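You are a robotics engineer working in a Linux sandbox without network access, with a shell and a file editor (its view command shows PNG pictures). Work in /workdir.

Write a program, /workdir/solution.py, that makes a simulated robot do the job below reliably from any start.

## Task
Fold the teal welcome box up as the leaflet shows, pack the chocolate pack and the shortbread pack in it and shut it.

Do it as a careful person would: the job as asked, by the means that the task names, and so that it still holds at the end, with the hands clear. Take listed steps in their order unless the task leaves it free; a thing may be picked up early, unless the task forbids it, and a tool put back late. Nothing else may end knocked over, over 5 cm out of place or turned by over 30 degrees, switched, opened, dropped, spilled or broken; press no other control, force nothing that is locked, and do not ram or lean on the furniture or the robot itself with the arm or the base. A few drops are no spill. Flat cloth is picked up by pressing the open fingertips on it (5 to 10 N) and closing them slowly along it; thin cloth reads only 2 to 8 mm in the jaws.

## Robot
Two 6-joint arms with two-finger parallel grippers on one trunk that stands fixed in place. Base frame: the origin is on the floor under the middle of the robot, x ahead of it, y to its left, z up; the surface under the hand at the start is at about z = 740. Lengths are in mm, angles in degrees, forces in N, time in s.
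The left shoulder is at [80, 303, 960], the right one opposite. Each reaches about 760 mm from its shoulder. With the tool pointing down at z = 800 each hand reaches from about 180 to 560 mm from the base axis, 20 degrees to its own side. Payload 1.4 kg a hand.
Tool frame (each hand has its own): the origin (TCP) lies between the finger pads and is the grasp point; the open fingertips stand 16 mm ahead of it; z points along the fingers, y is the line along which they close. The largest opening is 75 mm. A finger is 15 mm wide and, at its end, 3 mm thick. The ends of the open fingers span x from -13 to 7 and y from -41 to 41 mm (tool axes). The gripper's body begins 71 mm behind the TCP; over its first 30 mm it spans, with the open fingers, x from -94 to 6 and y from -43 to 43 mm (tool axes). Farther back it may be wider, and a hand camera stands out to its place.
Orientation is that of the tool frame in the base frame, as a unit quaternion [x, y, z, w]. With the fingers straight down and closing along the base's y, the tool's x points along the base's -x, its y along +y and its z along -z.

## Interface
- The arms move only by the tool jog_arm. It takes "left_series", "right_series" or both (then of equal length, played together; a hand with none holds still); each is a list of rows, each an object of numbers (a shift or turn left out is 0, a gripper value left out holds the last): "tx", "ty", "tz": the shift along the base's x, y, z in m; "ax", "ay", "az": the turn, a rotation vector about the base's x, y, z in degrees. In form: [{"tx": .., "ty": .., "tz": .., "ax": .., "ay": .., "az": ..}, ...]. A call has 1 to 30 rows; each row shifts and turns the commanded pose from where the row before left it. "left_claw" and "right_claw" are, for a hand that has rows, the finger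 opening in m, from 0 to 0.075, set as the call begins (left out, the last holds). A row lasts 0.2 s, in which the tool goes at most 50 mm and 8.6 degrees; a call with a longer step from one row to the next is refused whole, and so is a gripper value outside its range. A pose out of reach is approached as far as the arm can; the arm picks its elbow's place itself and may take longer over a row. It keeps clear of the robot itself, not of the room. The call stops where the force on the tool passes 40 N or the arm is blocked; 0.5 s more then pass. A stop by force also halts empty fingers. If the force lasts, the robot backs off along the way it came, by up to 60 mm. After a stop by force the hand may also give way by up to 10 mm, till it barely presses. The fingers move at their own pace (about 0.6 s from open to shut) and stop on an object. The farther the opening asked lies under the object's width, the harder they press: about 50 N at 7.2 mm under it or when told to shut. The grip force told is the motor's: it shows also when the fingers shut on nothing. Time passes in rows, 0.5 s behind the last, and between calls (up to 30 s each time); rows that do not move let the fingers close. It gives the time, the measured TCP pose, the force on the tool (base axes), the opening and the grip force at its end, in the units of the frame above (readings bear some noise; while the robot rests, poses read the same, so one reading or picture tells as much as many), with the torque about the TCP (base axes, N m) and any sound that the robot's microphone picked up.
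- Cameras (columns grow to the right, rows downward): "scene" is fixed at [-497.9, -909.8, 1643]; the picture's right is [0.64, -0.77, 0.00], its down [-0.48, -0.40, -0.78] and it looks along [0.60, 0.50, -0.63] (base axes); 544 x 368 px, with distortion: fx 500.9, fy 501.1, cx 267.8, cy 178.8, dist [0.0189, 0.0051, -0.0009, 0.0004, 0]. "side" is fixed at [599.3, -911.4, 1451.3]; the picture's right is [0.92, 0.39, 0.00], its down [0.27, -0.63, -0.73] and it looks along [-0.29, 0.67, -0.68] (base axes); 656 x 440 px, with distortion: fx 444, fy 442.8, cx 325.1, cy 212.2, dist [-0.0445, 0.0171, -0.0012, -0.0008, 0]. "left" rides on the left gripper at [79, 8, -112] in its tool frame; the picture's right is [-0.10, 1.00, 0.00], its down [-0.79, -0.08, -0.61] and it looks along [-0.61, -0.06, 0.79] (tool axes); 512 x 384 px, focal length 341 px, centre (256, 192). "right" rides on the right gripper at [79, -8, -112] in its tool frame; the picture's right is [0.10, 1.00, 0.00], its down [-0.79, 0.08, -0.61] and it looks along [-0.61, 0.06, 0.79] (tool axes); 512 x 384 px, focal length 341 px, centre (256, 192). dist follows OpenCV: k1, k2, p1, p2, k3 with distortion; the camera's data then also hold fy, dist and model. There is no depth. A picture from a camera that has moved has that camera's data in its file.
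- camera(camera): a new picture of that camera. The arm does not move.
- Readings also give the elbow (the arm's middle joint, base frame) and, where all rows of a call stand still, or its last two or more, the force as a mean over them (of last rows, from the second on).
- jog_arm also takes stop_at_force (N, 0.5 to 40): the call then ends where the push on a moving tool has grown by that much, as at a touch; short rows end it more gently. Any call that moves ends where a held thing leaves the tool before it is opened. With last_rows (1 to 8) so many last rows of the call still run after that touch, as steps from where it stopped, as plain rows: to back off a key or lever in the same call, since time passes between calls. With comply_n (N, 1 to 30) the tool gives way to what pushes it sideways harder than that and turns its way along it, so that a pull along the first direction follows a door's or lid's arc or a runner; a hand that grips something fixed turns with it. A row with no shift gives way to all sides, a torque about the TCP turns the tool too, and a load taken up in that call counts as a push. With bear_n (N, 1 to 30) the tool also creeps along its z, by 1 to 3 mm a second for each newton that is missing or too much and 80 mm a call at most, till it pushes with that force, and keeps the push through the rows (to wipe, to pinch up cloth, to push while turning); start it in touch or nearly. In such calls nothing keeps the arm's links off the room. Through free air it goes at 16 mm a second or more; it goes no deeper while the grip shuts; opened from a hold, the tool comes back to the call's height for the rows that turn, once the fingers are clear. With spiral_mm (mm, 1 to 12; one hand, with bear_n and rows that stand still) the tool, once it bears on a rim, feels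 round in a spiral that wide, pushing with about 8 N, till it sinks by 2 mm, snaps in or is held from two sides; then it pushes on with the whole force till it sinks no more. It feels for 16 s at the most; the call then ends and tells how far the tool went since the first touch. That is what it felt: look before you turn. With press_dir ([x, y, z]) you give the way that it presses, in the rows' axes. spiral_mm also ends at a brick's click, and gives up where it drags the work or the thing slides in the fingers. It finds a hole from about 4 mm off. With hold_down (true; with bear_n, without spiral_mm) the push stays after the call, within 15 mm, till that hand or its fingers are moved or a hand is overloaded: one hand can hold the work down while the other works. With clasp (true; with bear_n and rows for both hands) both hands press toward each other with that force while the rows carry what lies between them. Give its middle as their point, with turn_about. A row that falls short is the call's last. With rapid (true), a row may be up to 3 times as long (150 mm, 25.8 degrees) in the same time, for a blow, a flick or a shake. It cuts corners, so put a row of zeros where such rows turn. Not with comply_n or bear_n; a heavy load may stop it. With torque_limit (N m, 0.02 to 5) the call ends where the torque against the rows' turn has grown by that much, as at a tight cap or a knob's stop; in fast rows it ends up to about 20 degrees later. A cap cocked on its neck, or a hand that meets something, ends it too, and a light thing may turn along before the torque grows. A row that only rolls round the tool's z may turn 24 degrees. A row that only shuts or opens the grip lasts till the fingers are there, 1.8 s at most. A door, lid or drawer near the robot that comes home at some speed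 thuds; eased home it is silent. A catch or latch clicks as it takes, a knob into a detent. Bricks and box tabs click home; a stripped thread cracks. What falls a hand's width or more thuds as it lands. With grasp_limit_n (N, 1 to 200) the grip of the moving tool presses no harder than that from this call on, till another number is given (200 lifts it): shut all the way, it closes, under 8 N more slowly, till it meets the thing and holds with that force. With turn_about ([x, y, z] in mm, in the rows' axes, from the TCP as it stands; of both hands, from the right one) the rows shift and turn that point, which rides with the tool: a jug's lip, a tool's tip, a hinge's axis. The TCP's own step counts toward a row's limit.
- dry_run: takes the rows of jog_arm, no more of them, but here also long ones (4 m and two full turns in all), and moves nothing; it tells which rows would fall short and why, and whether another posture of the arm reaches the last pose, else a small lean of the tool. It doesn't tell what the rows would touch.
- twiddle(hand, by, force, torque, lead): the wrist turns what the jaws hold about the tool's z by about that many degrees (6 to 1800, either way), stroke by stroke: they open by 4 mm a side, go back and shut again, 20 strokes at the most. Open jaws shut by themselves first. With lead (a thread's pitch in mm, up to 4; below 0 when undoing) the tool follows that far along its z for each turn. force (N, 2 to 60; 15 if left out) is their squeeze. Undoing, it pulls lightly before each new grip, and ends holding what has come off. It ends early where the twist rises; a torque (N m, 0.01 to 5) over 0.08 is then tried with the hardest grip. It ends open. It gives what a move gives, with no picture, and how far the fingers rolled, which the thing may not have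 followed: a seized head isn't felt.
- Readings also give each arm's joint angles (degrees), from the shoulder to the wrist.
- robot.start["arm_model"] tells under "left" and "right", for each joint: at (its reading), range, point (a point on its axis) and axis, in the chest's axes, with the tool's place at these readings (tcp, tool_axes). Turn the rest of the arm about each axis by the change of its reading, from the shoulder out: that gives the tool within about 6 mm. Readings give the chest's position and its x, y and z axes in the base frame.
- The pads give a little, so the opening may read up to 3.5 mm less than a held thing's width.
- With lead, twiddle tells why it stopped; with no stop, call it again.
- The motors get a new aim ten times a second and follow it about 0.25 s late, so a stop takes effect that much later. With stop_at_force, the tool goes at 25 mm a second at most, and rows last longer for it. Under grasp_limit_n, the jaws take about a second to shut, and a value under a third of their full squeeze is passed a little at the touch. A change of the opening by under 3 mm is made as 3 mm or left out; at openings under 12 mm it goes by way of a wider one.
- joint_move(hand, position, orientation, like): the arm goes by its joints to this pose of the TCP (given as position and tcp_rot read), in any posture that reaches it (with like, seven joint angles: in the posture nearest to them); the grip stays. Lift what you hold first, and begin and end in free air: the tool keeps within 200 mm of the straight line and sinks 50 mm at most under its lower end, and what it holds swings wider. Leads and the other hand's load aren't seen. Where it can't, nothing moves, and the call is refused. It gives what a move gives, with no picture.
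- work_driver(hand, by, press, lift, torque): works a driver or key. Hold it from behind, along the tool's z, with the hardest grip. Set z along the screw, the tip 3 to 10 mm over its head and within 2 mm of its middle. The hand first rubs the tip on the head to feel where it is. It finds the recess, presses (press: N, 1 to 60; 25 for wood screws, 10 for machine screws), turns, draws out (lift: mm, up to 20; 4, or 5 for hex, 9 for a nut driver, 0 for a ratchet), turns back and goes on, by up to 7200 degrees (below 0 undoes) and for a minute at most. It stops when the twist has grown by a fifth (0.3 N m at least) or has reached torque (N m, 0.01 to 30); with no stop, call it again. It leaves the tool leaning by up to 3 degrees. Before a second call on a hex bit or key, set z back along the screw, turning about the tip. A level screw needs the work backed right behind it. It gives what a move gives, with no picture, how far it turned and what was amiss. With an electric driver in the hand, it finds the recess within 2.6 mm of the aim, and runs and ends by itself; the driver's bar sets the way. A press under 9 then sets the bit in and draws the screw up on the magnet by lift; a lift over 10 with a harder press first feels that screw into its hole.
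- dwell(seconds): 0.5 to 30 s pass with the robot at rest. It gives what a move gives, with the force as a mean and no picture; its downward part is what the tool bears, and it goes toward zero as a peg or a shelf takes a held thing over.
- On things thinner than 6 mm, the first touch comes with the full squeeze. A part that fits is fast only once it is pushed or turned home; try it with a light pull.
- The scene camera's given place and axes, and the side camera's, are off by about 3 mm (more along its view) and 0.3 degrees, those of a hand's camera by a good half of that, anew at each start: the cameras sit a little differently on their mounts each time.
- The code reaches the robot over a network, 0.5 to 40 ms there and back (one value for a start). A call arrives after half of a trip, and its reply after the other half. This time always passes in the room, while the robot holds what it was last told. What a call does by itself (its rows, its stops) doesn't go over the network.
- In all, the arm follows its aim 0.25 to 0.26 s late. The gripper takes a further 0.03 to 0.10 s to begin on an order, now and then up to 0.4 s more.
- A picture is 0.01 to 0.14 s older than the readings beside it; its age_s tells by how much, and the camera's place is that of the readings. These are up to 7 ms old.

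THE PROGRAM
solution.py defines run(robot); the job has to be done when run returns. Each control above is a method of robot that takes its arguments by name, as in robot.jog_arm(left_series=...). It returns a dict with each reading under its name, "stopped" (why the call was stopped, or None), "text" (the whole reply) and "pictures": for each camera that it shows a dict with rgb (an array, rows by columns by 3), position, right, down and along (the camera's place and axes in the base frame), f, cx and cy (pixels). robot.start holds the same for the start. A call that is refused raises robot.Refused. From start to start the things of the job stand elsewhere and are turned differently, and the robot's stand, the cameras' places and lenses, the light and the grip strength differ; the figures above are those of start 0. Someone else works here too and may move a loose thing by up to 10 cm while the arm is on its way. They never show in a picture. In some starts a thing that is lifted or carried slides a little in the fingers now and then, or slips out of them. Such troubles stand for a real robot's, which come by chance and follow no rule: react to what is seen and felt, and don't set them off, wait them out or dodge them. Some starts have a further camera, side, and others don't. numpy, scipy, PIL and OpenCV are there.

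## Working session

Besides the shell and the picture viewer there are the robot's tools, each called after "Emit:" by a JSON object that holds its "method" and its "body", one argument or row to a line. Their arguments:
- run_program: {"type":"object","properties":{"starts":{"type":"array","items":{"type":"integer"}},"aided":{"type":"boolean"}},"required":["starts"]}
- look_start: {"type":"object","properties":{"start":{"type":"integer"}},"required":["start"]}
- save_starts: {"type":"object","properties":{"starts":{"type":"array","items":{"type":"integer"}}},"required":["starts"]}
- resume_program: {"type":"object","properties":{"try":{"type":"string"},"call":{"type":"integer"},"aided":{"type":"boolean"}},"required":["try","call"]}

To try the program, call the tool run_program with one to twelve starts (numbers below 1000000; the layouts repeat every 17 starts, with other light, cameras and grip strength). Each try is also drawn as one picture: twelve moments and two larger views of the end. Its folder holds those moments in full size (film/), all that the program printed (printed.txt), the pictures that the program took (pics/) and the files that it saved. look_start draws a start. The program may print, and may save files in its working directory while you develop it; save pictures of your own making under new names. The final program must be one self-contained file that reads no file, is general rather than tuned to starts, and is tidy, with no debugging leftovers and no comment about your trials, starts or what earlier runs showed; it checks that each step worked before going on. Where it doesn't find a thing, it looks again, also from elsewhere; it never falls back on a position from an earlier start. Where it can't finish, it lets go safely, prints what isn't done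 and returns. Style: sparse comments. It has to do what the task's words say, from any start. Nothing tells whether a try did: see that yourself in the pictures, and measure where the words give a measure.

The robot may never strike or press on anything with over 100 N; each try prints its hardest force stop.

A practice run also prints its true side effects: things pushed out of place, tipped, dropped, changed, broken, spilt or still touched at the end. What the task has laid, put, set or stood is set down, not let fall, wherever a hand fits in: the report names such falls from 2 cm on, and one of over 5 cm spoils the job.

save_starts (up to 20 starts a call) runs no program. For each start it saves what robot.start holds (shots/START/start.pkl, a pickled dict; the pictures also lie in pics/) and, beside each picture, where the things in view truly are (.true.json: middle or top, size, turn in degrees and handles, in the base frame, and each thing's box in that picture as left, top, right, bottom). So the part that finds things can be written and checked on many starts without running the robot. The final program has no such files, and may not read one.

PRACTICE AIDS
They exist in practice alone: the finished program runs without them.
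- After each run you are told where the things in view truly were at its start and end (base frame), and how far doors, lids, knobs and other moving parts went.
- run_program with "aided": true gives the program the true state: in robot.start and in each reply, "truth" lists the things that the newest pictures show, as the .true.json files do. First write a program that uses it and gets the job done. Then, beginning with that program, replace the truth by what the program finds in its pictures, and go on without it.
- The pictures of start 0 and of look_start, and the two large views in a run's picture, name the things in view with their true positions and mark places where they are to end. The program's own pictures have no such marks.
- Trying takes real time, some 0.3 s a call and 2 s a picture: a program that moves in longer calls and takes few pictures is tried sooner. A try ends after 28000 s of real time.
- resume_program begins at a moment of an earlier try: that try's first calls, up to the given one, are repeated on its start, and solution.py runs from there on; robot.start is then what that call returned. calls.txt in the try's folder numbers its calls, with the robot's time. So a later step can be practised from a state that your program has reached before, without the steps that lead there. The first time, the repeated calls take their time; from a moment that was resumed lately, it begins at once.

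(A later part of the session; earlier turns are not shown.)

```bash
cd /workdir/dev; cat arm.py plan.py box.py
```

```text
from kin import *
from functools import lru_cache

# ---------------------------------------------------------------- arms

RAD = np.pi / 180
UP = np.array([0, 0, 1.0])
# Calibration: joint zeros, base shift, base tilt, sag, backlash, link lengths, camera shift and turn.
CAL_MEAN = np.r_[np.zeros(11), np.array([0.05, 0, 0.5, 0.5]) * RAD, np.full(6, -0.1 * RAD), np.zeros(10)]
CAL_SD = np.r_[np.array([2, 1.5, 1.5, 3.5, 3.5, 3.5]) * RAD, 10, 10, 10, 0.5 * RAD, 0.5 * RAD,
               np.array([0.12, 0.12, 0.6, 0.6]) * RAD, np.full(6, 0.08 * RAD), 1.5, 1.5, 1.5, 1.5,
               1.2, 1.2, 1.2, np.full(3, 0.2 * RAD)]
STIFF = np.array([80, 80, 80, 10, 10, 10.0])
# How far each joint trails its command: by friction, by friction under load, at rest, and by sag under load.
TRAIL_MEAN = np.array([[0.45, 1.55, 0.9, 1.15, 1.2, 0.8], [0, 0.3, 0, 0, 0, 0], [0, -0.2, 0.3, -0.15, 0, 0], [0] * 6]).T * RAD
TRAIL_SD = np.array([[0.15, 0.3, 0.25, 0.3, 0.3, 0.25], [0.01, 0.2, 0.05, 0.1, 0.05, 0.05],
                     [0.05, 0.5, 0.6, 0.3, 0.1, 0.1], [0.01, 0.3, 0.2, 0.3, 0.15, 0.15]]).T * RAD
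LOAD_MID, LOAD_SPAN = np.array([0, 7.5, 4.6, 0.3, 0, 0]), np.array([1, 4, 1, 0.6, 0.4, 0.4])


JITTER = np.array([0.08, 0.1, 0.2, 0.12, 0.1, 0.1]) * RAD
JOINT_SETS = [np.array([k >> j & 1 for j in range(6)], bool) for k in range(1, 64)]


def gravity(hand, q):
    return joint_loads(hand, tuple(q))


@lru_cache(8)
def joint_loads(hand, q):
    o, axes, _, R = chain(hand, q)
    centres = np.array([(o[1] + o[2]) / 2, (o[2] + o[3]) / 2, (o[3] + o[4]) / 2,
                        o[4] + 20 * R[:, 2], o[4] + 75 * R[:, 2]])
    weight = np.array([14.4, 9.6, 4.6, 3.9, 6.9]) / 1000
    lever = [weight[max(j - 1, 0):] @ (centres[max(j - 1, 0):] - o[j]) for j in range(6)]
    return np.array([a[1] * m[0] - a[0] * m[1] for a, m in zip(axes, lever)])


def jacobian(hand, q, point=(0, 0, 0)):
    o, axes, p, R = chain(hand, q)
    return np.vstack([np.cross(axes, p + R @ point - o).T, axes.T])


def real_fk(hand, q, cal, way=0.0):
    """The true tool pose at the motor readings q, the joints having last moved in the sense of way."""
    load = gravity(hand, q)
    q = q + cal[:6] + cal[15:21] * way
    q[1:5] += cal[11:15] * load[1:5]
    R = rx(cal[9]) @ ry(cal[10]) @ rz(q[0])
    p = np.array([60, 300 * SIGN[hand], 960]) + cal[6:9] + 20 * R[:, 0]
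    R = R @ ry(q[1])
    p = p + (264 + cal[21]) * R[:, 2]
    R = R @ ry(q[2])
    p = p + R @ [245 + cal[22], 0, 60]
    R = R @ ry(q[3])
    p = p + (74 + cal[23]) * R[:, 0]
    R = R @ rz(q[4]) @ rx(q[5])
    return p + R @ [166.3 + cal[24], 0, -44], R @ TOOL0


def finger_points(width, side):
    """Convex pieces of one finger, in the tool frame."""
    levels = [(16, -5, 3), (0, -20, 6.5), (-40, -57, 20), (-58, -94, 27), (-72, -94, 27)]
    rings = [[(x, side * (width / 2 + y), z) for x in (6.5, x0) for y in (0, thick)] for z, x0, thick in levels]
    return [np.array(a + b, float) for a, b in zip(rings, rings[1:])]


def cuboid(lo, hi):
    return np.array([(x, y, z) for x in (lo[0], hi[0]) for y in (lo[1], hi[1]) for z in (lo[2], hi[2])], float)


def hand_pieces(width):
    half = max(45, width / 2 + 27)
    return finger_points(width, 1) + finger_points(width, -1) + [
        cuboid((-94, -half, -101), (7, half, -60)), cuboid((-80, -32, -200), (-13, 32, -101)),
        cuboid((-15, -14, -131), (75, 14, -117)), cuboid((72, -24, -142), (106, 24, -106))]


def arm_links(hand, q):
    """The ends of the links and of the wrist's motor, all about 42 mm in radius."""
    o, axes, _, _ = chain(hand, q)
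    knee = o[2] + rz(q[0]) @ ry(q[1] + q[2]) @ [55, 0, 58]
    return np.array([(o[1], o[2]), (o[2], knee), (knee, o[3]), (o[3], o[4]), (o[4], o[4] + 76 * axes[4])])


def arm_spine(hand, q):
    return np.vstack([np.linspace(a, b, int(np.linalg.norm(b - a) / 36) + 2)[1:] for a, b in arm_links(hand, q)])


class Arm:
    def __init__(self, hand, start):
        self.hand = hand
        self.cal = CAL_MEAN.copy()
        self.trail, self.trail_var = TRAIL_MEAN.copy(), np.array([np.diag(sd ** 2) for sd in TRAIL_SD])
        self.cmd = read_pose(start, hand)
        self.synced = True
        self.read(start)
        self.aim, self.push = self.q.copy(), np.zeros(6)
        p, R = self.cmd
        cam = start['pictures'][hand]
        self.mount = (R.T @ (cam['position'] - p), R.T @ camera_axes(cam))

    def read(self, reply):
        self.q = ik(self.hand, *read_pose(reply, self.hand))[0]
        self.width, self.grip = reply[self.hand + '_width'], reply[self.hand + '_grip_force']
        self.force = np.array(reply[self.hand + '_wrist_force'])
        self.behind = ik(self.hand, *self.cmd)[0] - self.q
        lag, sag = self.band(self.q)
        self.way = np.clip((self.behind - sag) / (0.3 * lag), -1, 1)

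    def band(self, q):
        """Half the width and the middle of the band of commands that leave each joint standing at q."""
        load = (gravity(self.hand, q) - LOAD_MID) / LOAD_SPAN
        return self.trail[:, 0] + self.trail[:, 1] * load, self.trail[:, 2] + self.trail[:, 3] * load

    def learn(self, moved):
        """Refine the bands after a free move that ended with these joint steps."""
        load = (gravity(self.hand, self.q) - LOAD_MID) / LOAD_SPAN
        for j in np.flatnonzero(np.abs(moved) > 0.7 * RAD):
            h = np.array([self.push[j], self.push[j] * load[j], 1, load[j]])
            gain = self.trail_var[j] @ h / (h @ self.trail_var[j] @ h + (0.25 * RAD) ** 2)
            self.trail[j] += gain * np.clip(self.behind[j] - h @ self.trail[j], -RAD, RAD)
            self.trail_var[j] += np.diag([1, 0, 4, 0]) * (0.02 * RAD) ** 2 - np.outer(gain, h @ self.trail_var[j])

    def pose(self):
        return real_fk(self.hand, self.q, self.cal, self.way)

    def camera(self, cal):
        p, R = real_fk(self.hand, self.q, cal, self.way)
        return p + R @ (self.mount[0] + cal[25:28]), R @ rot(cal[28:31]) @ self.mount[1]

    def solve(self, p, R):
        """Motor angles that bring the true tool to this pose, and their margin."""
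        pn, Rn = np.array(p, float), R
        for _ in range(4):
            q = ik(self.hand, pn, Rn)[0]
            pt, Rt = real_fk(self.hand, q, self.cal)
            pn, Rn = pn + p - pt, R @ Rt.T @ Rn
        return ik(self.hand, pn, Rn)

    def strain(self, q, force, point=(0, 0, 16)):
        """How far the joints' commands must lead for a push, kept short of what counts as a blocked arm."""
        lead = jacobian(self.hand, q, point)[:3].T @ force / 1000 / STIFF
        return lead * min(1, 112 / (np.linalg.norm(jacobian(self.hand, q)[:3] @ lead) + 1e-9))

    def command(self, q, force=None, point=(0, 0, 16)):
        """The command that leads the joints to q against their friction, with a push of the tool's point on top."""
        self.push = np.clip(self.push + (q - self.aim) / (0.08 * RAD), -1, 1)
        self.aim = q
        strain = np.zeros(6)
        if force is not None:
            strain = self.strain(q, force, point)
            if force[2] < -2:
                self.push[1] = 1
        lag, sag = self.band(q)
        return np.clip(q + strain + lag * self.push + sag, Q_LO + 0.02, Q_HI - 0.02)

    def row(self, q):
        p, R = fk(self.hand, q)
        step = np.r_[(p - self.cmd[0]) / 1000, np.degrees(rotvec(R @ self.cmd[1].T))]
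        self.cmd = (p, R)
        return step


def claw_value(width):
    return float(np.clip(width, 0, 75)) / 1000


def camera_axes(cam):
    return Rot.from_matrix(np.c_[cam['right'], cam['down'], cam['along']]).as_matrix()


def between(a, b, t):
    return a[0] + (np.asarray(b[0], float) - a[0]) * t, rot(rotvec(b[1] @ a[1].T) * t) @ a[1]


def line(a, b, step=25.0, turn=5.0):
    """Poses from a (left out) to b, at most step mm and turn degrees apart."""
    n = max(np.linalg.norm(np.subtract(b[0], a[0])) / step, np.linalg.norm(rotvec(b[1] @ a[1].T)) / RAD / turn, 1)
    n = int(np.ceil(n))
    return [between(a, b, (k + 1) / n) for k in range(n)]


class Rig:
    """Both arms, moved by true tool poses."""

    def __init__(self, robot):
        self.robot = robot
        self.arms = {h: Arm(h, robot.start) for h in SIGN}
        self.heard = ''

    def take(self, reply):
        for arm in self.arms.values():
            if arm.hand + '_position' in reply:
                arm.read(reply)
            if reply.get('stopped'):
                arm.synced = False
        self.heard += ' '.join(s for s in reply['text'].split('\n') if 'sound' in s or 'heard' in s)
        return reply

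    def sync(self, arm):
        p, R = fk(arm.hand, arm.q)
        arm.cmd, arm.synced = (p, R), True
        arm.aim, arm.push = arm.q.copy(), np.zeros(6)
        self.take(self.robot.joint_move(hand=arm.hand, position=p.tolist(),
                                        orientation=Rot.from_matrix(R).as_quat().tolist()))

    def play(self, commands, claws=None, rest=1, **options):
        """Send joint commands, a list for each hand; those of two hands are played together."""
        n = max(len(c) for c in commands.values())
        steps = {h: [] for h in commands}
        for k in range(n):
            new = {h: self.arms[h].row(c[min(k, len(c) - 1)]) for h, c in commands.items()}
            parts = int(np.ceil(max(max(np.linalg.norm(s[:3]) / 0.048, np.linalg.norm(s[3:]) / 8.4, 1e-9)
                                    for s in new.values())))
            for h, s in new.items():
                steps[h] += [s / parts] * parts
        for h in steps:
            steps[h] += [np.zeros(6)] * rest
        for k in range(0, len(next(iter(steps.values()))), 30):
            args = {h + '_series': [dict(zip(('tx', 'ty', 'tz', 'ax', 'ay', 'az'), map(float, s))) for s in rows[k:k + 30]]
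                    for h, rows in steps.items()}
            args.update({h + '_claw': claw_value(w) for h, w in (claws or {}).items()})
            reply = self.take(self.robot.jog_arm(**args, **options))
            if reply['stopped'] or 'out of reach' in reply['text']:
                for h in commands:
                    self.arms[h].synced = False
                return False
        return True

    def follow(self, paths, claws=None, force=None, rest=1, point=(0, 0, 16), **options):
        """Lead the hands through true poses, one each row."""
        commands = {}
        for h, path in paths.items():
            arm = self.arms[h]
            if not arm.synced:
                self.sync(arm)
            commands[h] = [arm.command(arm.solve(*pose[:2])[0], pose[2] if len(pose) > 2 else (force or {}).get(h), point)
                           for pose in path]
        return self.play(commands, claws, rest, **options)

    def target(self, hand):
        arm = self.arms[hand]
        return real_fk(hand, arm.aim if arm.synced else arm.q, arm.cal)

    def go(self, hand, p, R, step=25.0, turn=5.0, claw=None, force=None, rest=1, **options):
        return self.follow({hand: line(self.target(hand), (p, R), step, turn)}, None if claw is None else {hand: claw},
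                           {hand: force}, rest, **options)

    def grip(self, hand, width, rows=3, **options):
        return self.take(self.robot.jog_arm(**{hand + '_series': [{'tx': 0.0}] * rows, hand + '_claw': claw_value(width)}, **options))

    def land(self, hand, p, R, point, rise=12.0, within=1.8, care=np.diag([1.0, 1, 0])):
        """Set a point of the hand down, and again with a correction while the readings put it beside its place."""
        shift = np.zeros(3)
        for k in range(5):
            self.go(hand, p + shift + rise * UP, R, 12, rest=0)
            self.go(hand, p + shift - 3 * UP, R, 5)
            at, axes = self.arms[hand].pose()
            error = care @ (p + R @ point - at - axes @ point)
            if np.linalg.norm(error) < within + 0.3 * k:
                break
            shift += 0.85 * error
        return error

    def settle(self, hand, p, R, within=1.0, tries=5, point=(0, 0, 16), lever=25):
        """Bring a point of a free hand to its place by the readings, with the joints that answer best."""
        arm = self.arms[hand]
        goal = p + R @ point
        for k in range(tries + 1):
            at, axes = arm.pose()
            error = np.r_[goal - at - axes @ point, lever * rotvec(R @ axes.T)]
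            if np.linalg.norm(error) < within or k == tries:
                return np.linalg.norm(error)
            J = jacobian(hand, arm.q, point) * np.repeat([1, lever], 3)[:, None]
            lag, sag = arm.band(arm.q)
            taut = (arm.behind - sag) / lag
            reach = np.linalg.norm(J[:3], axis=0)
            best = (np.inf, None)
            for use in JOINT_SETS:
                step = np.zeros(6)
                step[use] = np.linalg.solve(J[:, use].T @ J[:, use] + 100 * np.eye(use.sum()), J[:, use].T @ error)
                doubt = JITTER * reach * np.where(taut * np.sign(step) > 0.6, 1, 1.6) * use
                cost = ((J @ step - error) ** 2).sum() + (doubt ** 2).sum()
                best = min(best, (cost, step), key=lambda b: b[0])
            step, now = best[1], arm.q + arm.behind
            fresh = arm.q + step + sag + 0.9 * lag * np.sign(step)
            nudge = np.where(taut * np.sign(step) > 0.8, now + step, fresh)
            arm.aim, arm.push = arm.q + step, np.where(step != 0, np.sign(step), np.clip(taut, -1, 1))
            self.play({hand: [np.where(step != 0, nudge, now)]})
from see import *
from functools import lru_cache
from scipy.spatial import ConvexHull, cKDTree

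# ---------------------------------------------------------------- room to move


def surface(corners, step):
    points = [corners]
    for a, b, c in corners[ConvexHull(corners).simplices]:
        n = int(max(np.linalg.norm(b - a), np.linalg.norm(c - a), np.linalg.norm(c - b)) / step) + 1
        i, j = np.indices((n + 1, n + 1)).reshape(2, -1)
        points.append(a + (np.outer(i, b - a) + np.outer(j, c - a))[i + j <= n] / n)
    points = np.vstack(points)
    return points[np.unique(np.round(points / step), axis=0, return_index=True)[1]]


@lru_cache(None)
def hand_cloud(width):
    return np.vstack([surface(piece, 6 if k in (0, 4) else 14) for k, piece in enumerate(hand_pieces(width))])


PANEL_CLOUDS = []
for _k in range(len(NAMES)):
    _cells = np.argwhere(BLANK[::5 * FINE, ::5 * FINE] == _k)[:, ::-1] * 5.0 - [160, 210]
    PANEL_CLOUDS.append(np.vstack([np.c_[_cells, np.zeros(len(_cells))], EDGE_POINT[EDGE_PANEL == _k]]))


def box_cloud(place, angles):
    return np.vstack([c @ R.T + t for c, R, t in zip(PANEL_CLOUDS, *panel_frames(place, angles))])


def box_distance(points, corners):
    return np.linalg.norm(np.maximum(np.maximum(corners.min(0) - points, points - corners.max(0)), 0), axis=1).min()


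MAST = cuboid((-60, -50, 0), (45, 50, 1500))
NOTHING = np.array([[3000, 0, 1000.0]])


class Space:
    """What one hand has to keep clear of."""

    def __init__(self, arm, other, postures, things, brushed, fixtures):
        """postures: the joint angles and openings that the other arm has or will have."""
        self.arm = arm
        poses = [(*real_fk(other.hand, q, other.cal), width) for q, width in postures]
        self.other_hand = cKDTree(np.vstack([hand_cloud(round(width)) @ R.T + p for p, R, width in poses]))
        self.other_arm = cKDTree(np.vstack([arm_spine(other.hand, q) for q, _ in postures]))
        self.things, self.brushed, self.fixtures = cKDTree(things), cKDTree(brushed), cKDTree(fixtures)

    def guarded(self, q, width):
        """Distance of a commanded pose from where the robot's own guard would hold it back."""
        p, R = fk(self.arm.hand, q)
        local = hand_cloud(round(width))
        return min(box_distance(local[local[:, 0] < 8] @ R.T + p, PLATFORM) - 43,
                   box_distance(local[local[:, 0] >= 8] @ R.T + p, PLATFORM) - 29)

    def rate(self, poses):
        """How well the hand fits into these poses (position, axes, opening, push): 1 is roomy, under 0 it does not."""
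        solved = [self.arm.solve(*pose[:2]) for pose in poses]
        marks = [min(margin for _, margin in solved) / RAD - 6]
        if marks[0] < 0 or max(np.abs(a[0] - b[0]).max() for a in solved for b in solved) > 3.3:
            return -1.0
        work = rest = guard = np.inf
        for (p, R, width, push), (q, _) in zip(poses, solved):
            local = hand_cloud(round(width))
            cloud = local @ R.T + p
            upper = cloud[local[:, 2] < -20]
            work = min(work, self.things.query(cloud, distance_upper_bound=20)[0].min(),
                       self.brushed.query(upper, distance_upper_bound=20)[0].min(), upper[:, 2].min() - TABLE)
            rest = min(rest, self.gaps(q, width)[1])
            lead = self.arm.strain(q, push)
            guard = min(guard, self.guarded(q, width), self.guarded(q + lead, width))
            marks.append(min((q + lead - Q_LO).min(), (Q_HI - q - lead).min()) / RAD - 3)
        self.marks = np.array([min(marks) / 16, (work - 4) / 14, (rest - 10) / 25, (guard - 8) / 20])
        return min(self.marks.min(), 1)

    def gaps(self, q, width):
        """Distances to the work and the table, and to the robot and the furniture."""
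        p, R = real_fk(self.arm.hand, q, self.arm.cal)
        cloud, spine = hand_cloud(round(width)) @ R.T + p, arm_spine(self.arm.hand, q)

        def near(tree, points, bound=70):
            return min(tree.query(points, distance_upper_bound=bound)[0].min(), bound)
        work = min(near(self.things, cloud), cloud[:, 2].min() - TABLE)
        rest = min(near(self.other_hand, cloud), near(self.other_arm, cloud, 112) - 42, near(self.other_hand, spine, 112) - 42,
                   near(self.other_arm, spine, 154) - 84, near(self.fixtures, cloud), near(self.fixtures, spine, 112) - 42,
                   box_distance(cloud, PLATFORM) - 12, self.guarded(q, width) + 15, box_distance(cloud, MAST), box_distance(spine, MAST) - 42)
        return work, rest


def joint_line(hand, a, b, step=40.0, turn=7.0):
    reach = np.linalg.norm(jacobian(hand, (a + b) / 2) @ (b - a) * [1, 1, 1, 0, 0, 0])
    n = int(np.ceil(max(reach / step, np.abs(b - a).max() / RAD / turn, 1)))
    return [a + (b - a) * (k + 1) / n for k in range(n)]


def frame(z, y):
    """Tool axes with the fingers along z and closing as nearly along y as can be."""
    z = unit(z)
    y = unit(y - z * (z @ y))
    return np.c_[np.cross(y, z), y, z]


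def heading(degrees):
    return np.array([np.cos(degrees * RAD), np.sin(degrees * RAD), 0])


def leaning(toward, lean, spin):
    """Tool axes: fingers down with the camera on the side spin, then tipped by lean so that they point toward a heading."""
    return rot(np.cross(heading(toward), UP) * lean * RAD) @ rz((spin - 180) * RAD) @ DOWN
from arm import *

# ---------------------------------------------------------------- the box

HALF = 1.5
FLOOR = TABLE + HALF


def mirrored(points):
    return [(-x, y) for x, y in points][::-1]


def make_panels():
    """Name: parent, a point of the crease, the crease's axis, outline on the flat blank (x right, y to the lid)."""
    def both(half):
        return half + mirrored(half)
    panels = {
        'base': (None, None, None, both([(91.5, -81.5), (91.5, 81.5)])),
        'front': ('base', (0, -81.5), (-1, 0), both([(93.5, -130.7), (93.5, -81.5)])),
        'top': ('front', (0, -130.7), (-1, 0), both([(88.5, -137.4), (88.5, -130.7)])),
        'inner': ('top', (0, -137.4), (-1, 0),
                  both([(34, -185.5), (35, -188.6), (66, -188.6), (67, -185.5), (86, -185.5), (88.5, -137.4)])),
        'back': ('base', (0, 81.5), (1, 0), both([(91, 81.5), (91, 130.6)])),
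        'lid': ('back', (0, 130.6), (1, 0), both([(87.2, 130.6), (87.2, 283.7)])),
        'flap': ('lid', (0, 283.7), (1, 0), both([(82.3, 283.7), (71, 324.5)]))}
    halves = {
        'side': ('base', (91.5, 0), (0, -1), [(91.5, -78.3), (140.7, -78.3), (140.7, 78.3), (91.5, 78.3)]),
        'front ear': ('side', (0, -78.3), (-1, 0), [(95, -139), (129, -139), (138.7, -118.2), (138.7, -78.3), (95, -78.3)]),
        'back ear': ('side', (0, 78.3), (1, 0), [(95, 78.3), (138.7, 78.3), (138.7, 114), (129, 135), (95, 135)]),
        'wing': ('lid', (87.2, 0), (0, -1),
                 [(87.2, 137.3), (99.6, 141), (110.2, 152), (120.4, 168), (128, 182), (128, 262), (87.2, 277.3)])}
    for sign, mark in ((1, '+'), (-1, '-')):
        for name, (parent, at, axis, outline) in halves.items():
            panels[name + mark] = (parent + mark if parent == 'side' else parent, (sign * at[0], at[1]),
                                   (axis[0], sign * axis[1]), outline if sign > 0 else mirrored(outline))
    return panels


PANELS = make_panels()
NAMES = list(PANELS)
CREASES = NAMES[1:]
OUTLINES = [np.array([(x, y, 0.0) for x, y in PANELS[n][3]]) for n in NAMES]
MOVED_BY = np.zeros((len(NAMES), len(CREASES)), bool)
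for _k, _name in enumerate(CREASES):
    MOVED_BY[_k + 1] = MOVED_BY[NAMES.index(PANELS[_name][0])]
    MOVED_BY[_k + 1, _k] = True
CREASE_AT, CREASE_AXIS = (np.array([(*PANELS[name][k], 0.0) for name in CREASES]) for k in (1, 2))


def panel_frames(place, angles):
    """Rotation and shift of each panel from the flat blank to the room; place is x, y and yaw."""
    Rs, ts = [rz(place[2])], [np.array([place[0], place[1], FLOOR])]
    for name, angle in zip(CREASES, angles):
        parent, at, axis, _ = PANELS[name]
        k, at = NAMES.index(parent), np.array([*at, 0.0])
        turn = rot(np.array([*axis, 0.0]) * angle)
        Rs.append(Rs[k] @ turn)
        ts.append(ts[k] + Rs[k] @ (at - turn @ at))
    return np.array(Rs), np.array(ts)


def panel_frame(state, name):
    """One panel's frame. A state is the place, the creases' angles, and how far the box is tipped over its edges."""
    parent, at, axis, _ = PANELS[name]
    if parent is None:
        turn, edge = rx(state[-2]) @ ry(-state[-1]), np.array([-95 * np.sign(state[-1]), -82 * np.sign(state[-2]), 0])
        return rz(state[2]) @ turn, rz(state[2]) @ (edge - turn @ edge) + [state[0], state[1], FLOOR]
    (R, t), at = panel_frame(state, parent), np.array([*at, 0.0])
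    turn = rot(np.array([*axis, 0.0]) * state[3 + CREASES.index(name)])
    return R @ turn, t + R @ (at - turn @ at)


def shaped(state, shape):
    """A state with other angles (degrees, by crease) or another place."""
    state = state.copy()
    for name, value in shape.items():
        if name == 'place':
            state[:3] = value
        else:
            state[3 + (CREASES + ['pitch', 'roll']).index(name)] = value * RAD
    return state


def edge_samples(step=5.0):
    """Points on the panels' edges: panel, point, outward normal, and the crease that the edge lies on or -1."""
    out = []
    for k, outline in enumerate(OUTLINES):
        for a, b in zip(outline, np.roll(outline, -1, 0)):
            length = np.linalg.norm(b - a)
            along = (b - a) / length
            normal = np.array([along[1], -along[0], 0])
            crease = -1
            for c, name in enumerate(CREASES):
                parent, at, axis, _ = PANELS[name]
                on_line = all(abs((e[0] - at[0]) * axis[1] - (e[1] - at[1]) * axis[0]) < 0.01 for e in (a, b))
                if on_line and NAMES[k] in (name, parent):
                    crease = c
            if length > 11:
                out += [(k, a + along * t, normal, crease) for t in np.linspace(3, length - 3, int(length / step))]
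    return [np.array(column) for column in zip(*out)]


EDGE_PANEL, EDGE_POINT, EDGE_NORMAL, EDGE_CREASE = edge_samples()
FINE = 4
BLANK = np.full((560 * FINE, 320 * FINE), -1, np.int16)
for _k, _outline in enumerate(OUTLINES):
    cv2.fillPoly(BLANK, [np.int32(np.round((_outline[:, :2] + [160, 210]) * FINE * 16))], _k, shift=4)


def cast(origin, rays, Rs, ts):
    """The panel that each ray from one point meets first (or -1), and whether it meets a teal face or a cut edge."""
    o = np.float32(np.einsum('ki,kij->kj', origin - ts, Rs))
    d = np.float32(Rs.transpose(0, 2, 1) @ rays.T)
    d[:, 2] = np.where(np.abs(d[:, 2]) < 1e-6, 1e-6, d[:, 2])
    own = np.arange(len(NAMES))[:, None]
    best, face = np.full(d[:, 0].shape, np.inf, np.float32), None
    for level in (-1, 0, 1):
        s = (level * HALF * np.sign(d[:, 2]) - o[:, 2:]) / d[:, 2]
        cell = cv2.remap(BLANK, *(np.clip(o[:, j:j + 1] + (160, 210)[j] + s * d[:, j], -9, 600) * FINE for j in (0, 1)),
                         cv2.INTER_NEAREST, borderValue=-1)
        face = cell >= 0 if face is None else face
        best = np.where((cell == own) & (s > 0), np.minimum(best, s), best)
    first, each = best.argmin(0), np.arange(len(rays))
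    met = np.isfinite(best[first, each])
    return np.where(met, first, -1), met & face[first, each]
```

```bash
cd /workdir/dev; cat see.py kin.py; ls ../runs | tail -3; ls ../runs/067_start10
```

```text
from box import *
from types import SimpleNamespace

# ---------------------------------------------------------------- pictures


class View:
    """A picture with its camera."""

    def __init__(self, picture, C=None, R=None):
        self.C = np.array(picture['position'], float) if C is None else C
        self.R = camera_axes(picture) if R is None else R
        self.focal = np.array([picture['f'], picture.get('fy', picture['f'])])
        self.centre = np.array([picture['cx'], picture['cy']])
        self.dist = np.array(picture.get('dist', np.zeros(5)), float)
        self.rgb = cv2.GaussianBlur(picture['rgb'].astype(np.float32), (0, 0), 0.7)
        self.size = np.array(self.rgb.shape[1::-1])
        red, green = self.rgb[..., 0], self.rgb[..., 1]
        self.teal = (green - red) / (green + red + 6)
        self.hidden = np.zeros(red.shape, np.uint8)

    def project(self, points):
        d = (points - self.C) @ self.R
        depth = d[..., 2]
        xy = d[..., :2] / np.maximum(depth, 1.0)[..., None]
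        if self.dist.any():
            k1, k2, p1, p2, _ = self.dist
            x, y = xy[..., 0], xy[..., 1]
            r = np.minimum(x * x + y * y, 1.5)
            k = 1 + k1 * r + k2 * r * r
            xy = np.stack([x * k + 2 * p1 * x * y + p2 * (r + 2 * x * x),
                           y * k + p1 * (r + 2 * y * y) + 2 * p2 * x * y], -1)
        return xy * self.focal + self.centre, depth

    def rays(self, uv):
        xy = (np.asarray(uv, float) - self.centre) / self.focal
        if self.dist.any():
            xy = cv2.undistortPoints(xy.reshape(-1, 1, 2), np.eye(3), self.dist).reshape(xy.shape)
        return np.concatenate([xy, np.ones(xy.shape[:-1] + (1,))], -1) @ self.R.T

    def on_plane(self, uv, z):
        rays = self.rays(uv)
        return self.C + rays * (z - self.C[2]) / np.minimum(rays[..., 2:], -1e-3)

    def inside(self, uv, depth, border=3):
        return (depth > 20) & (uv > border).all(-1) & (uv < self.size - border).all(-1)

    def fill(self, image, points, value=1, offset=0, hull=False):
        """Paint a polygon or a convex body, cut off before the camera."""
        depth = (points - self.C) @ self.R[:, 2] - 15
        n = len(points)
        pairs = [(i, j) for i in range(n) for j in range(n) if i != j] if hull and depth.min() < 0 else \
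            [(i, (i + 1) % n) for i in range(n)]
        kept = []
        for i, j in pairs:
            if depth[i] > 0:
                kept.append(points[i])
            if depth[i] * depth[j] < 0:
                kept.append(points[i] + (points[j] - points[i]) * depth[i] / (depth[i] - depth[j]))
        if len(kept) > 2:
            uv = np.int32(np.clip(self.project(np.array(kept))[0] + offset - 0.5, -3e4, 3e4) * 8)
            cv2.fillPoly(image, [cv2.convexHull(uv) if hull else uv], value, shift=3)

    def hide_arms(self, arms, own=None):
        self.hidden[:] = 0
        for hand, arm in arms.items():
            mask = np.zeros_like(self.hidden)
            p, R = arm.pose()
            pieces = hand_pieces(arm.width)
            for piece in pieces[:-3] if hand == own else pieces:
                self.fill(mask, piece @ R.T + p, hull=True)
            if hand != own:
                ball = cuboid([-38] * 3, [38] * 3)
                for a, b in arm_links(hand, arm.q):
                    self.fill(mask, np.vstack([a + ball, b + ball]), hull=True)
            self.hidden |= cv2.dilate(mask, np.ones((9, 9), np.uint8))
        if own is None:
            self.fill(self.hidden, PLATFORM, hull=True)


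PLATFORM = cuboid((-130, -420, 850), (125, 420, 900))


def sample(image, uv):
    flat = (uv.reshape(-1, uv.shape[-2], 2) - 0.5).astype(np.float32)
    out = cv2.remap(image, flat[..., 0], flat[..., 1], cv2.INTER_LINEAR, borderMode=cv2.BORDER_REPLICATE)
    return out.reshape(uv.shape[:-1] + image.shape[2:])


def silhouette(view, Rs, ts, pad=0):
    image = np.zeros(tuple(view.size[::-1] + 2 * pad), np.uint8)
    for outline, R, t in zip(OUTLINES, Rs, ts):
        view.fill(image, outline @ R.T + t, offset=pad)
    return image


def teal_level(view):
    strong = view.teal[(view.teal > 0.2) & (view.hidden == 0)]
    return 0.5 * np.median(strong) if len(strong) > 200 else 0.18


def turn_camera_onto_box(view, place, angles, pad=72):
    """Turn a poorly known camera so that the model covers the teal in its picture."""
    Rs, ts = panel_frames(place, angles)
    votes = np.where(view.hidden > 0, 0, np.where(view.teal > view.level, 1, -1)).astype(np.float32)
    votes = cv2.resize(votes, None, fx=0.25, fy=0.25, interpolation=cv2.INTER_AREA)
    start, best = view.R, (-np.inf, view.R)
    for roll in np.arange(-9, 10, 3) * RAD:
        view.R = start @ rz(roll)
        model = cv2.resize(np.float32(silhouette(view, Rs, ts, pad)), None, fx=0.25, fy=0.25, interpolation=cv2.INTER_AREA)
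        score = cv2.matchTemplate(model, votes, cv2.TM_CCORR)
        score -= 0.03 * ((np.indices(score.shape) - pad // 4) ** 2).sum(0)
        _, value, _, at = cv2.minMaxLoc(score)
        if value > best[0]:
            shift = (np.array(at) * 4 - pad) / view.focal
            best = (value, view.R @ ry(shift[0]) @ rx(-shift[1]))
    view.R = best[1]


def visible_edges(view, place, angles):
    """Points where the picture should change from teal to something else, the way out of the teal,
    how the points shift that way with the unknowns, and their panels."""
    Rs, ts = panel_frames(place, angles)
    use = (EDGE_CREASE < 0) | (np.abs(angles[EDGE_CREASE]) > 0.5)
    panel, cut = EDGE_PANEL[use], EDGE_CREASE[use] < 0
    point = np.einsum('nij,nj->ni', Rs[panel], EDGE_POINT[use]) + ts[panel]
    normal, face = np.einsum('nij,nj->ni', Rs[panel], EDGE_NORMAL[use]), Rs[panel][:, :, 2]
    ray, along = point - view.C, np.cross(face, normal)
    out = np.cross(ray, along)
    out /= np.linalg.norm(out, axis=1)[:, None] + 1e-9
    out *= np.sign((out * normal).sum(1))[:, None]
    near = HALF * np.where(cut[:, None], -np.sign((ray * face).sum(1))[:, None] * face, out)
    wide = cut & ((ray * normal).sum(1) < 0) & (np.abs((out * near).sum(1)) * view.focal[0] > np.linalg.norm(ray, axis=1))
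    point = np.vstack([point + near, (point - near)[wide]])
    panel, out, along = (np.concatenate([a, a[wide]]) for a in (panel, out, along))
    uv, depth = view.project(point)
    keep = view.inside(uv, depth, 5)
    panel, point, out, along, uv, depth = (a[keep] for a in (panel, point, out, along, uv, depth))
    if not len(uv):
        return uv, uv, np.zeros((0, 9 + len(CREASES))), panel
    probes = point - view.C + np.array([-2.2, -0.8, 0.8, 2.2])[:, None, None] * out * (depth / view.focal[0])[:, None]
    met, teal = (a.reshape(4, -1) for a in cast(view.C, probes.reshape(-1, 3), Rs, ts))
    keep = (teal[0] == teal[1]) & (teal[1] != teal[2]) & (teal[2] == teal[3]) & (met[1:3] == panel).any(0)
    out *= np.where(teal[0], 1, -1)[:, None]
    panel, point, out, along, uv = (a[keep] for a in (panel, point, out, along, uv))
    slope = np.stack([view.project(point + 0.1 * e)[0] - uv for e in np.eye(3)], -1) * 10
    tangent = np.einsum('nij,nj->ni', slope, along)
    n = np.c_[tangent[:, 1], -tangent[:, 0]]
    n /= np.linalg.norm(n, axis=1)[:, None] + 1e-9
    n *= np.sign((np.einsum('nij,nj->ni', slope, out) * n).sum(1))[:, None]
    keep = (sample(view.hidden, uv[:, None] + n[:, None] * [[-3], [4]]) == 0).all(1) if len(uv) else keep[:0]
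    panel, point, slope, n, uv = (a[keep] for a in (panel, point, slope, n, uv))
    g = np.einsum('ni,nij->nj', n, slope)
    J = np.zeros((len(uv), 9 + len(CREASES)))
    J[:, :3], J[:, 3:6] = -g, -np.cross(point - view.C, g)
    J[:, 6:8], J[:, 8] = g[:, :2], np.cross(point - ts[0], g)[:, 2]
    axes = np.einsum('cij,cj->ci', Rs[1:], CREASE_AXIS)
    moments = np.cross(np.einsum('cij,cj->ci', Rs[1:], CREASE_AT) + ts[1:], axes)
    J[:, 9:] = MOVED_BY[panel] * (np.cross(point, g) @ axes.T + g @ moments.T)
    return uv, n, J, panel


def find_edges(view, uv, n, reach):
    """Offset along n to where the teal ends near each point, and whether it does."""
    far = int(np.ceil(reach.max())) + 4
    s = np.arange(-far, far + 0.1, 0.5)
    spots = uv[:, None] + n[:, None] * s[:, None]
    rgb, teal = sample(view.rgb, spots), sample(view.teal, spots)
    bad = (sample(view.hidden, spots) > 0) | ~view.inside(spots, 100, 1)
    s, tint = s[6:-6], rgb[..., 1] - rgb[..., 0]
    step = tint[:, 4:-8] - tint[:, 8:-4]
    valid = (teal[:, 1:-11] > view.level) & (np.minimum(teal[:, 8:-4], teal[:, 11:-1]) < view.level) & ~bad[:, :-12] & ~bad[:, 12:]
    score = np.where(valid & (np.abs(s) <= reach[:, None]), step / (np.abs(tint[:, 1:-11]) + 5), 0)
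    score *= 1 - 0.4 * np.minimum(np.abs(s) / reach[:, None], 1)
    k = score.argmax(1)
    weight = np.maximum(step, 0) ** 2 * (np.abs(np.arange(len(s)) - k[:, None]) <= 3)
    return (weight * s).sum(1) / (weight.sum(1) + 1e-9), score.max(1) > 0.15


def slide_box_onto_teal(view, place, angles, far):
    """The place, at most so far off, at which the model covers the teal in a picture best."""
    grid = np.indices((200, 200)).transpose(1, 2, 0) * 4.0 - 400 + place[:2]
    uv, depth = view.project(np.concatenate([grid, np.full((200, 200, 1), TABLE + 5)], -1))
    votes = np.where(sample(view.teal, uv) > view.level, 1, -1) * (view.inside(uv, depth) & (sample(view.hidden, uv) == 0))
    pad, best = int(far / 4), (-np.inf, place)
    votes = np.pad(np.float32(votes), pad)
    for turn in np.arange(-3, 3.1) * 2.5 * RAD if far < 50 else np.arange(-12, 13) * 3 * RAD:
        model = np.zeros((200, 200), np.float32)
        for outline, R, t in zip(OUTLINES, *panel_frames(place + [0, 0, turn], angles)):
            corners = outline @ R.T + t
            shadow = corners[:, :2] + (corners - view.C)[:, :2] * np.clip((corners[:, 2:] - TABLE - 5) / np.maximum(view.C[2] - corners[:, 2:], 1), -1, 3)
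            cv2.fillPoly(model, [np.int32((shadow - place[:2] + 400)[:, ::-1] * 2)], 1, shift=3)
        score = cv2.matchTemplate(votes, model, cv2.TM_CCORR) - 0.05 * ((np.indices((2 * pad + 1,) * 2) - pad) ** 2).sum(0)
        _, value, _, at = cv2.minMaxLoc(score)
        best = max(best, (value, place + [4 * (at[1] - pad), 4 * (at[0] - pad), turn]), key=lambda b: b[0])
    return best[1]


class Belief:
    """Joint Gaussian estimate of both arms' calibration, the fixed cameras, the box's place and its creases."""
    SLOT = {'left': slice(0, 31), 'right': slice(31, 62), 'scene': slice(62, 68), 'side': slice(68, 74)}
    BOX = slice(74, 77 + len(CREASES))

    def __init__(self, arms):
        self.arms = arms
        self.tilt = np.zeros(2)
        fixed = np.r_[3, 3, 3, np.full(3, 0.3 * RAD)]
        self.x = np.r_[CAL_MEAN, CAL_MEAN, np.zeros(15 + len(CREASES))]
        self.P = np.diag(np.r_[CAL_SD, CAL_SD, fixed, fixed, 10, 10, 0.05, np.full(len(CREASES), 1e-3)] ** 2)

    @property
    def place(self):
        return self.x[74:77]

    @property
    def angles(self):
        return self.x[77:]

    @property
    def state(self):
        return np.r_[self.x[self.BOX], self.tilt]

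    def angle(self, name):
        return self.angles[CREASES.index(name)] / RAD

    def doubt(self, name):
        k = 77 + CREASES.index(name)
        return np.sqrt(self.P[k, k]) / RAD

    def loosen(self, mm=0.0, turn=0.0, creases=0.0):
        self.P[self.BOX, self.BOX] += np.diag(np.r_[mm, mm, turn * RAD, creases * RAD * (self.angles > 0.1)] ** 2)

    def expect(self, name, degrees, spread):
        k = 77 + CREASES.index(name)
        self.x[k], self.P[k], self.P[:, k] = degrees * RAD, 0, 0
        self.P[k, k] = (spread * RAD) ** 2

    def assume(self, state):
        """Expect the box in a state that a hand should have left it in."""
        self.place[:] = state[:3]
        for name, now, angle in zip(CREASES, self.angles.copy(), state[3:]):
            if abs(angle - now) > 1e-3:
                self.expect(name, angle / RAD, 8)

    def camera(self, name, picture, values):
        if name in self.arms:
            return self.arms[name].camera(values)
        return picture['position'] + values[:3], rot(values[3:]) @ camera_axes(picture)

    def view(self, name, picture):
        view = View(picture, *self.camera(name, picture, self.x[self.SLOT[name]]))
        view.hide_arms(self.arms, name if name in self.arms else None)
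        view.level = teal_level(view)
        return view

    def sensitivity(self, name, picture):
        """How the camera's pose, the box's place and the creases follow from the state."""
        slot = self.SLOT[name]
        C0, R0 = self.camera(name, picture, self.x[slot])
        A = np.zeros((9 + len(CREASES), len(self.x)))
        A[6:, self.BOX] = np.eye(3 + len(CREASES))
        for k in range(slot.start, slot.stop):
            values = self.x[slot].copy()
            values[k - slot.start] += 1e-4
            C, R = self.camera(name, picture, values)
            D = R @ R0.T
            A[:6, k] = np.r_[C - C0, D[2, 1], D[0, 2], D[1, 0]] * 1e4
        return A

    def update(self, name, picture, free=None, scores=None):
        """Fit the model to a picture and return the share of its edges that was found. The crease free may
        stand at any angle; how well each of SWEEP fits is added to scores."""
        sight = Sight(self, name, picture)
        y = np.zeros(len(sight.S))
        if sight.vague > 1.5 * RAD:
            turn_camera_onto_box(sight.view, self.place, self.angles)
            y[3:6] = rotvec(sight.view.R @ sight.R.T)
        skip = MOVED_BY[:, CREASES.index(free)] if free else np.zeros(len(NAMES), bool)
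        fit = sight.fit(y, skip)
        for far in (40, 140):
            if fit.share < 0.82 and sight.vague < 1.5 * RAD:
                fit = max(fit, sight.refit(far, skip), key=lambda f: f.merit)
        sight.anew = fit.anew
        if free and fit.share > 0.5:
            total, k = scores + sight.sweep(fit.y, free), 9 + CREASES.index(free)
            fit.y[k] = SWEEP[total.argmax()] * RAD - self.angles[k - 9]
            fit = sight.fit(fit.y, skip & False, (5, 3, 2.5), [k], 4 * RAD)
            if fit.share > SURE:
                scores[:] = total
        sight.view.marks = fit
        if fit.share > SURE:
            for k, (value, spread) in fit.anew.items():
                j = self.BOX.start + k - 6
                self.x[j], self.P[j], self.P[:, j] = self.x[j] + value, 0, 0
                self.P[j, j] = spread ** 2
            K = self.P @ sight.A.T @ np.linalg.inv(fit.S)
            self.x += K @ (fit.y - fit.mean)
            self.P -= K @ (fit.S - fit.after) @ K.T
            self.P = (self.P + self.P.T) / 2
            for hand, arm in self.arms.items():
                arm.cal = self.x[self.SLOT[hand]].copy()
        return sight.view, fit.share


SWEEP = np.arange(-6, 153, 3.0)
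SURE = 0.72


class Sight:
    """One picture against the belief. The unknowns are the changes of the camera's pose, the box's place and the creases."""

    def __init__(self, belief, name, picture):
        self.view, self.box, self.A = belief.view(name, picture), belief.x[belief.BOX].copy(), belief.sensitivity(name, picture)
        self.C, self.R, self.S = self.view.C, self.view.R, self.A @ belief.P @ self.A.T
        self.vague, self.anew = np.sqrt(np.trace(self.S[3:6, 3:6])), {}
        shift, turn = (0.6 + 150 * self.vague ** 2, 0.12 * RAD + 0.3 * self.vague ** 2) if name in SIGN else (0.2, 0.02 * RAD)
        self.S[:6, :6] += np.diag(np.repeat([shift, turn], 3) ** 2)

    def edges(self, y):
        self.view.C, self.view.R = self.C + y[:3], rot(y[3:6]) @ self.R
        return visible_edges(self.view, self.box[:3] + y[6:9], self.box[3:] + y[9:])

    def fit(self, y, skip, limits=(22, 16, 11, 7, 5, 3, 2.5), anew=(), spread=0.0):
        """Unknowns listed in anew forget what was believed and begin at y."""
        fit = SimpleNamespace(y=y.copy(), mean=np.zeros(len(y)), S=self.S.copy(), share=0.0, merit=0.0,
                              anew={**self.anew, **{k: (y[k], s) for k, s in zip(anew, np.ones(len(anew)) * spread)}})
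        for k, (value, sd) in fit.anew.items():
            fit.mean[k], fit.S[k], fit.S[:, k] = value, 0, 0
            fit.S[k, k] = sd ** 2
        prior = np.linalg.inv(fit.S)
        for limit in limits:
            uv, n, J, panel = self.edges(fit.y)
            uv, n, J = (a[~skip[panel]] for a in (uv, n, J))
            if len(uv) < 10:
                fit.share = fit.merit = 0.0
                break
            reach = np.clip(3.5 * np.sqrt(((J @ fit.S) * J).sum(1)), 2.5, limit)
            offset, found = find_edges(self.view, uv, n, reach)
            move = np.zeros(len(y))
            for _ in range(3):
                weight = found / (1 + ((offset - J @ move) / (0.25 * reach)) ** 2) / (0.6 + 0.1 * reach) ** 2
                fit.after = np.linalg.inv(J.T @ (J * weight[:, None]) + prior)
                move = fit.after @ (J.T @ (weight * offset) - prior @ (fit.y - fit.mean))
            fit.y += move
            fit.uv, fit.good, fit.rest = uv, found & (np.abs(offset - J @ move) < 1.2), offset - J @ move
            fit.share, fit.merit = fit.good.sum() / max(len(uv), 25), 2 * fit.good.sum() - len(uv) - 15 * bool(fit.anew)
        return fit

    def refit(self, far, skip):
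        """Fit as if the box had been moved."""
        y = np.zeros(len(self.S))
        self.view.C, self.view.R = self.C, self.R
        y[6:9] = slide_box_onto_teal(self.view, self.box[:3], self.box[3:], far) - self.box[:3]
        return self.fit(y, skip, anew=[6, 7, 8], spread=np.array([8, 8, 3 * RAD]))

    def sweep(self, y, name):
        """For each angle of one crease, the edges that are found less those that are missing."""
        k, y, scores = 9 + CREASES.index(name), y.copy(), []
        for angle in SWEEP * RAD:
            y[k] = angle - self.box[k - 6]
            uv, n, J, _ = self.edges(y)
            if len(uv):
                slack = 1.5 + 1.5 * RAD * np.abs(J[:, k])
                offset, found = find_edges(self.view, uv, n, slack + 1)
                scores.append((2 * found / (1 + (offset / slack) ** 4) - 1).sum())
            else:
                scores.append(0)
        return np.array(scores)


GRID_ORIGIN, GRID_STEP, GRID_SHAPE = np.array([-100.0, -900.0]), 4.0, (300, 420)


def table_grid(z=TABLE):
    cells = np.indices(GRID_SHAPE).transpose(1, 2, 0) * GRID_STEP + GRID_ORIGIN
    return np.concatenate([cells, np.full(GRID_SHAPE + (1,), z)], -1)


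def find_blank(views):
    """Place of the flat blank from pictures of the table, and the share of it that shows teal."""
    votes = np.zeros(GRID_SHAPE, np.float32)
    for view in views:
        uv, depth = view.project(table_grid())
        seen = view.inside(uv, depth) & (sample(view.hidden, uv) == 0)
        votes += seen * np.where(sample(view.teal, uv) > view.level, 1, -1)
    votes = np.pad(np.clip(votes, -1, 1), 90)
    best = (-np.inf, None, 1)
    for yaw in np.arange(0, 360, 3) * RAD:
        model = np.zeros((181, 181), np.float32)
        for outline in OUTLINES:
            cv2.fillPoly(model, [np.int32(((outline @ rz(yaw).T)[:, 1::-1] / GRID_STEP + 90) * 8)], 1, shift=3)
        area = model.sum()
        model -= 0.5 * (cv2.dilate(model, np.ones((9, 9), np.uint8)) - model)
        _, value, _, at = cv2.minMaxLoc(cv2.matchTemplate(votes, model, cv2.TM_CCORR))
        if value > best[0]:
            best = (value, np.r_[GRID_ORIGIN + GRID_STEP * np.array(at[::-1]), yaw], area)
    return best[1], best[0] / best[2]
import numpy as np
import cv2
from scipy.spatial.transform import Rotation as Rot

TABLE = 740.0
SIGN = {'left': 1.0, 'right': -1.0}
Q_LO = np.radians([-148, -88, -88, -88, -88, -118])
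Q_HI = np.radians([148, 118, 85, 88, 88, 118])
TOOL0 = np.array([[0, 0, 1], [0, 1, 0], [-1, 0, 0.0]])
DOWN = np.diag([-1.0, 1, -1])


def rx(a):
    c, s = np.cos(a), np.sin(a)
    return np.array([[1, 0, 0], [0, c, -s], [0, s, c]])


def ry(a):
    c, s = np.cos(a), np.sin(a)
    return np.array([[c, 0, s], [0, 1, 0], [-s, 0, c]])


def rz(a):
    c, s = np.cos(a), np.sin(a)
    return np.array([[c, -s, 0], [s, c, 0], [0, 0, 1]])


def rot(v):
    return cv2.Rodrigues(np.asarray(v, float))[0]


def rotvec(R):
    return Rot.from_matrix(R).as_rotvec()


def unit(v):
    v = np.asarray(v, float)
    return v / np.linalg.norm(v)


def chain(hand, q):
    """Joint origins, joint axes and the tool pose for six joint angles."""
    p0 = np.array([60.0, 300 * SIGN[hand], 960])
    R0 = rz(q[0])
    p1 = p0 + 20 * R0[:, 0]
    R1 = R0 @ ry(q[1])
    p2 = p1 + 264 * R1[:, 2]
    R2 = R1 @ ry(q[2])
    p3 = p2 + R2 @ [245, 0, 60]
    R3 = R2 @ ry(q[3])
    p4 = p3 + 74 * R3[:, 0]
    R4 = R3 @ rz(q[4])
    R5 = R4 @ rx(q[5])
    axes = np.array([R0[:, 2], R0[:, 1], R0[:, 1], R0[:, 1], R3[:, 2], R4[:, 0]])
    return np.array([p0, p1, p2, p3, p4, p4]), axes, p4 + R5 @ [166.3, 0, -44], R5 @ TOOL0


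def fk(hand, q):
    return chain(hand, q)[2:]


def ik(hand, p, R):
    """Joint angles for a tool pose, and the least distance to a joint limit in radians."""
    w = p - 44 * R[:, 0] - 166.3 * R[:, 2] - [60, 300 * SIGN[hand], 960]
    q0 = np.arctan2(w[1], w[0])
    B = rz(q0).T
    w, M = B @ w, B @ R @ TOOL0.T
    q4 = np.arcsin(np.clip(M[1, 0], -1, 1))
    pitch = np.arctan2(-M[2, 0], M[0, 0])
    if pitch < -np.pi / 2:
        pitch += 2 * np.pi
    N = (ry(pitch) @ rz(q4)).T @ M
    q5 = np.arctan2(N[2, 1], N[1, 1])
    x, z = w[0] - 20 - 74 * np.cos(pitch), w[2] + 74 * np.sin(pitch)
    a, b, d = 264.0, np.hypot(245, 60), np.hypot(x, z)
    bend = np.arccos(np.clip((d * d - a * a - b * b) / (2 * a * b), -1, 1))
    q1 = np.arctan2(x, z) - np.arctan2(b * np.sin(bend), a + b * np.cos(bend))
    q2 = bend - np.arctan2(245, 60)
    q = np.array([q0, q1, q2, pitch - q1 - q2, q4, q5])
    margin = min((q - Q_LO).min(), (Q_HI - q).min(), (a + b - 4 - d) / 100)
    return q, margin


def read_pose(reply, hand):
    return (np.array(reply[hand + '_position'], float),
            Rot.from_quat(reply[hand + '_tcp_rot']).as_matrix())


def read_joints(reply, hand):
    j = np.radians(reply[hand + '_joint angles'])
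    s = SIGN[hand]
    return np.array([-s * j[0], j[1], j[3] - np.pi / 2, j[4], s * (j[5] - np.pi / 2), -s * j[6]])
065_start10
066_start10
067_start10
calls.txt
ck_all.pkl
ck_half.pkl
film
film.png
log.txt
pics
printed.txt
solution.py
trace.pkl
v719.pkl
v750.pkl
```

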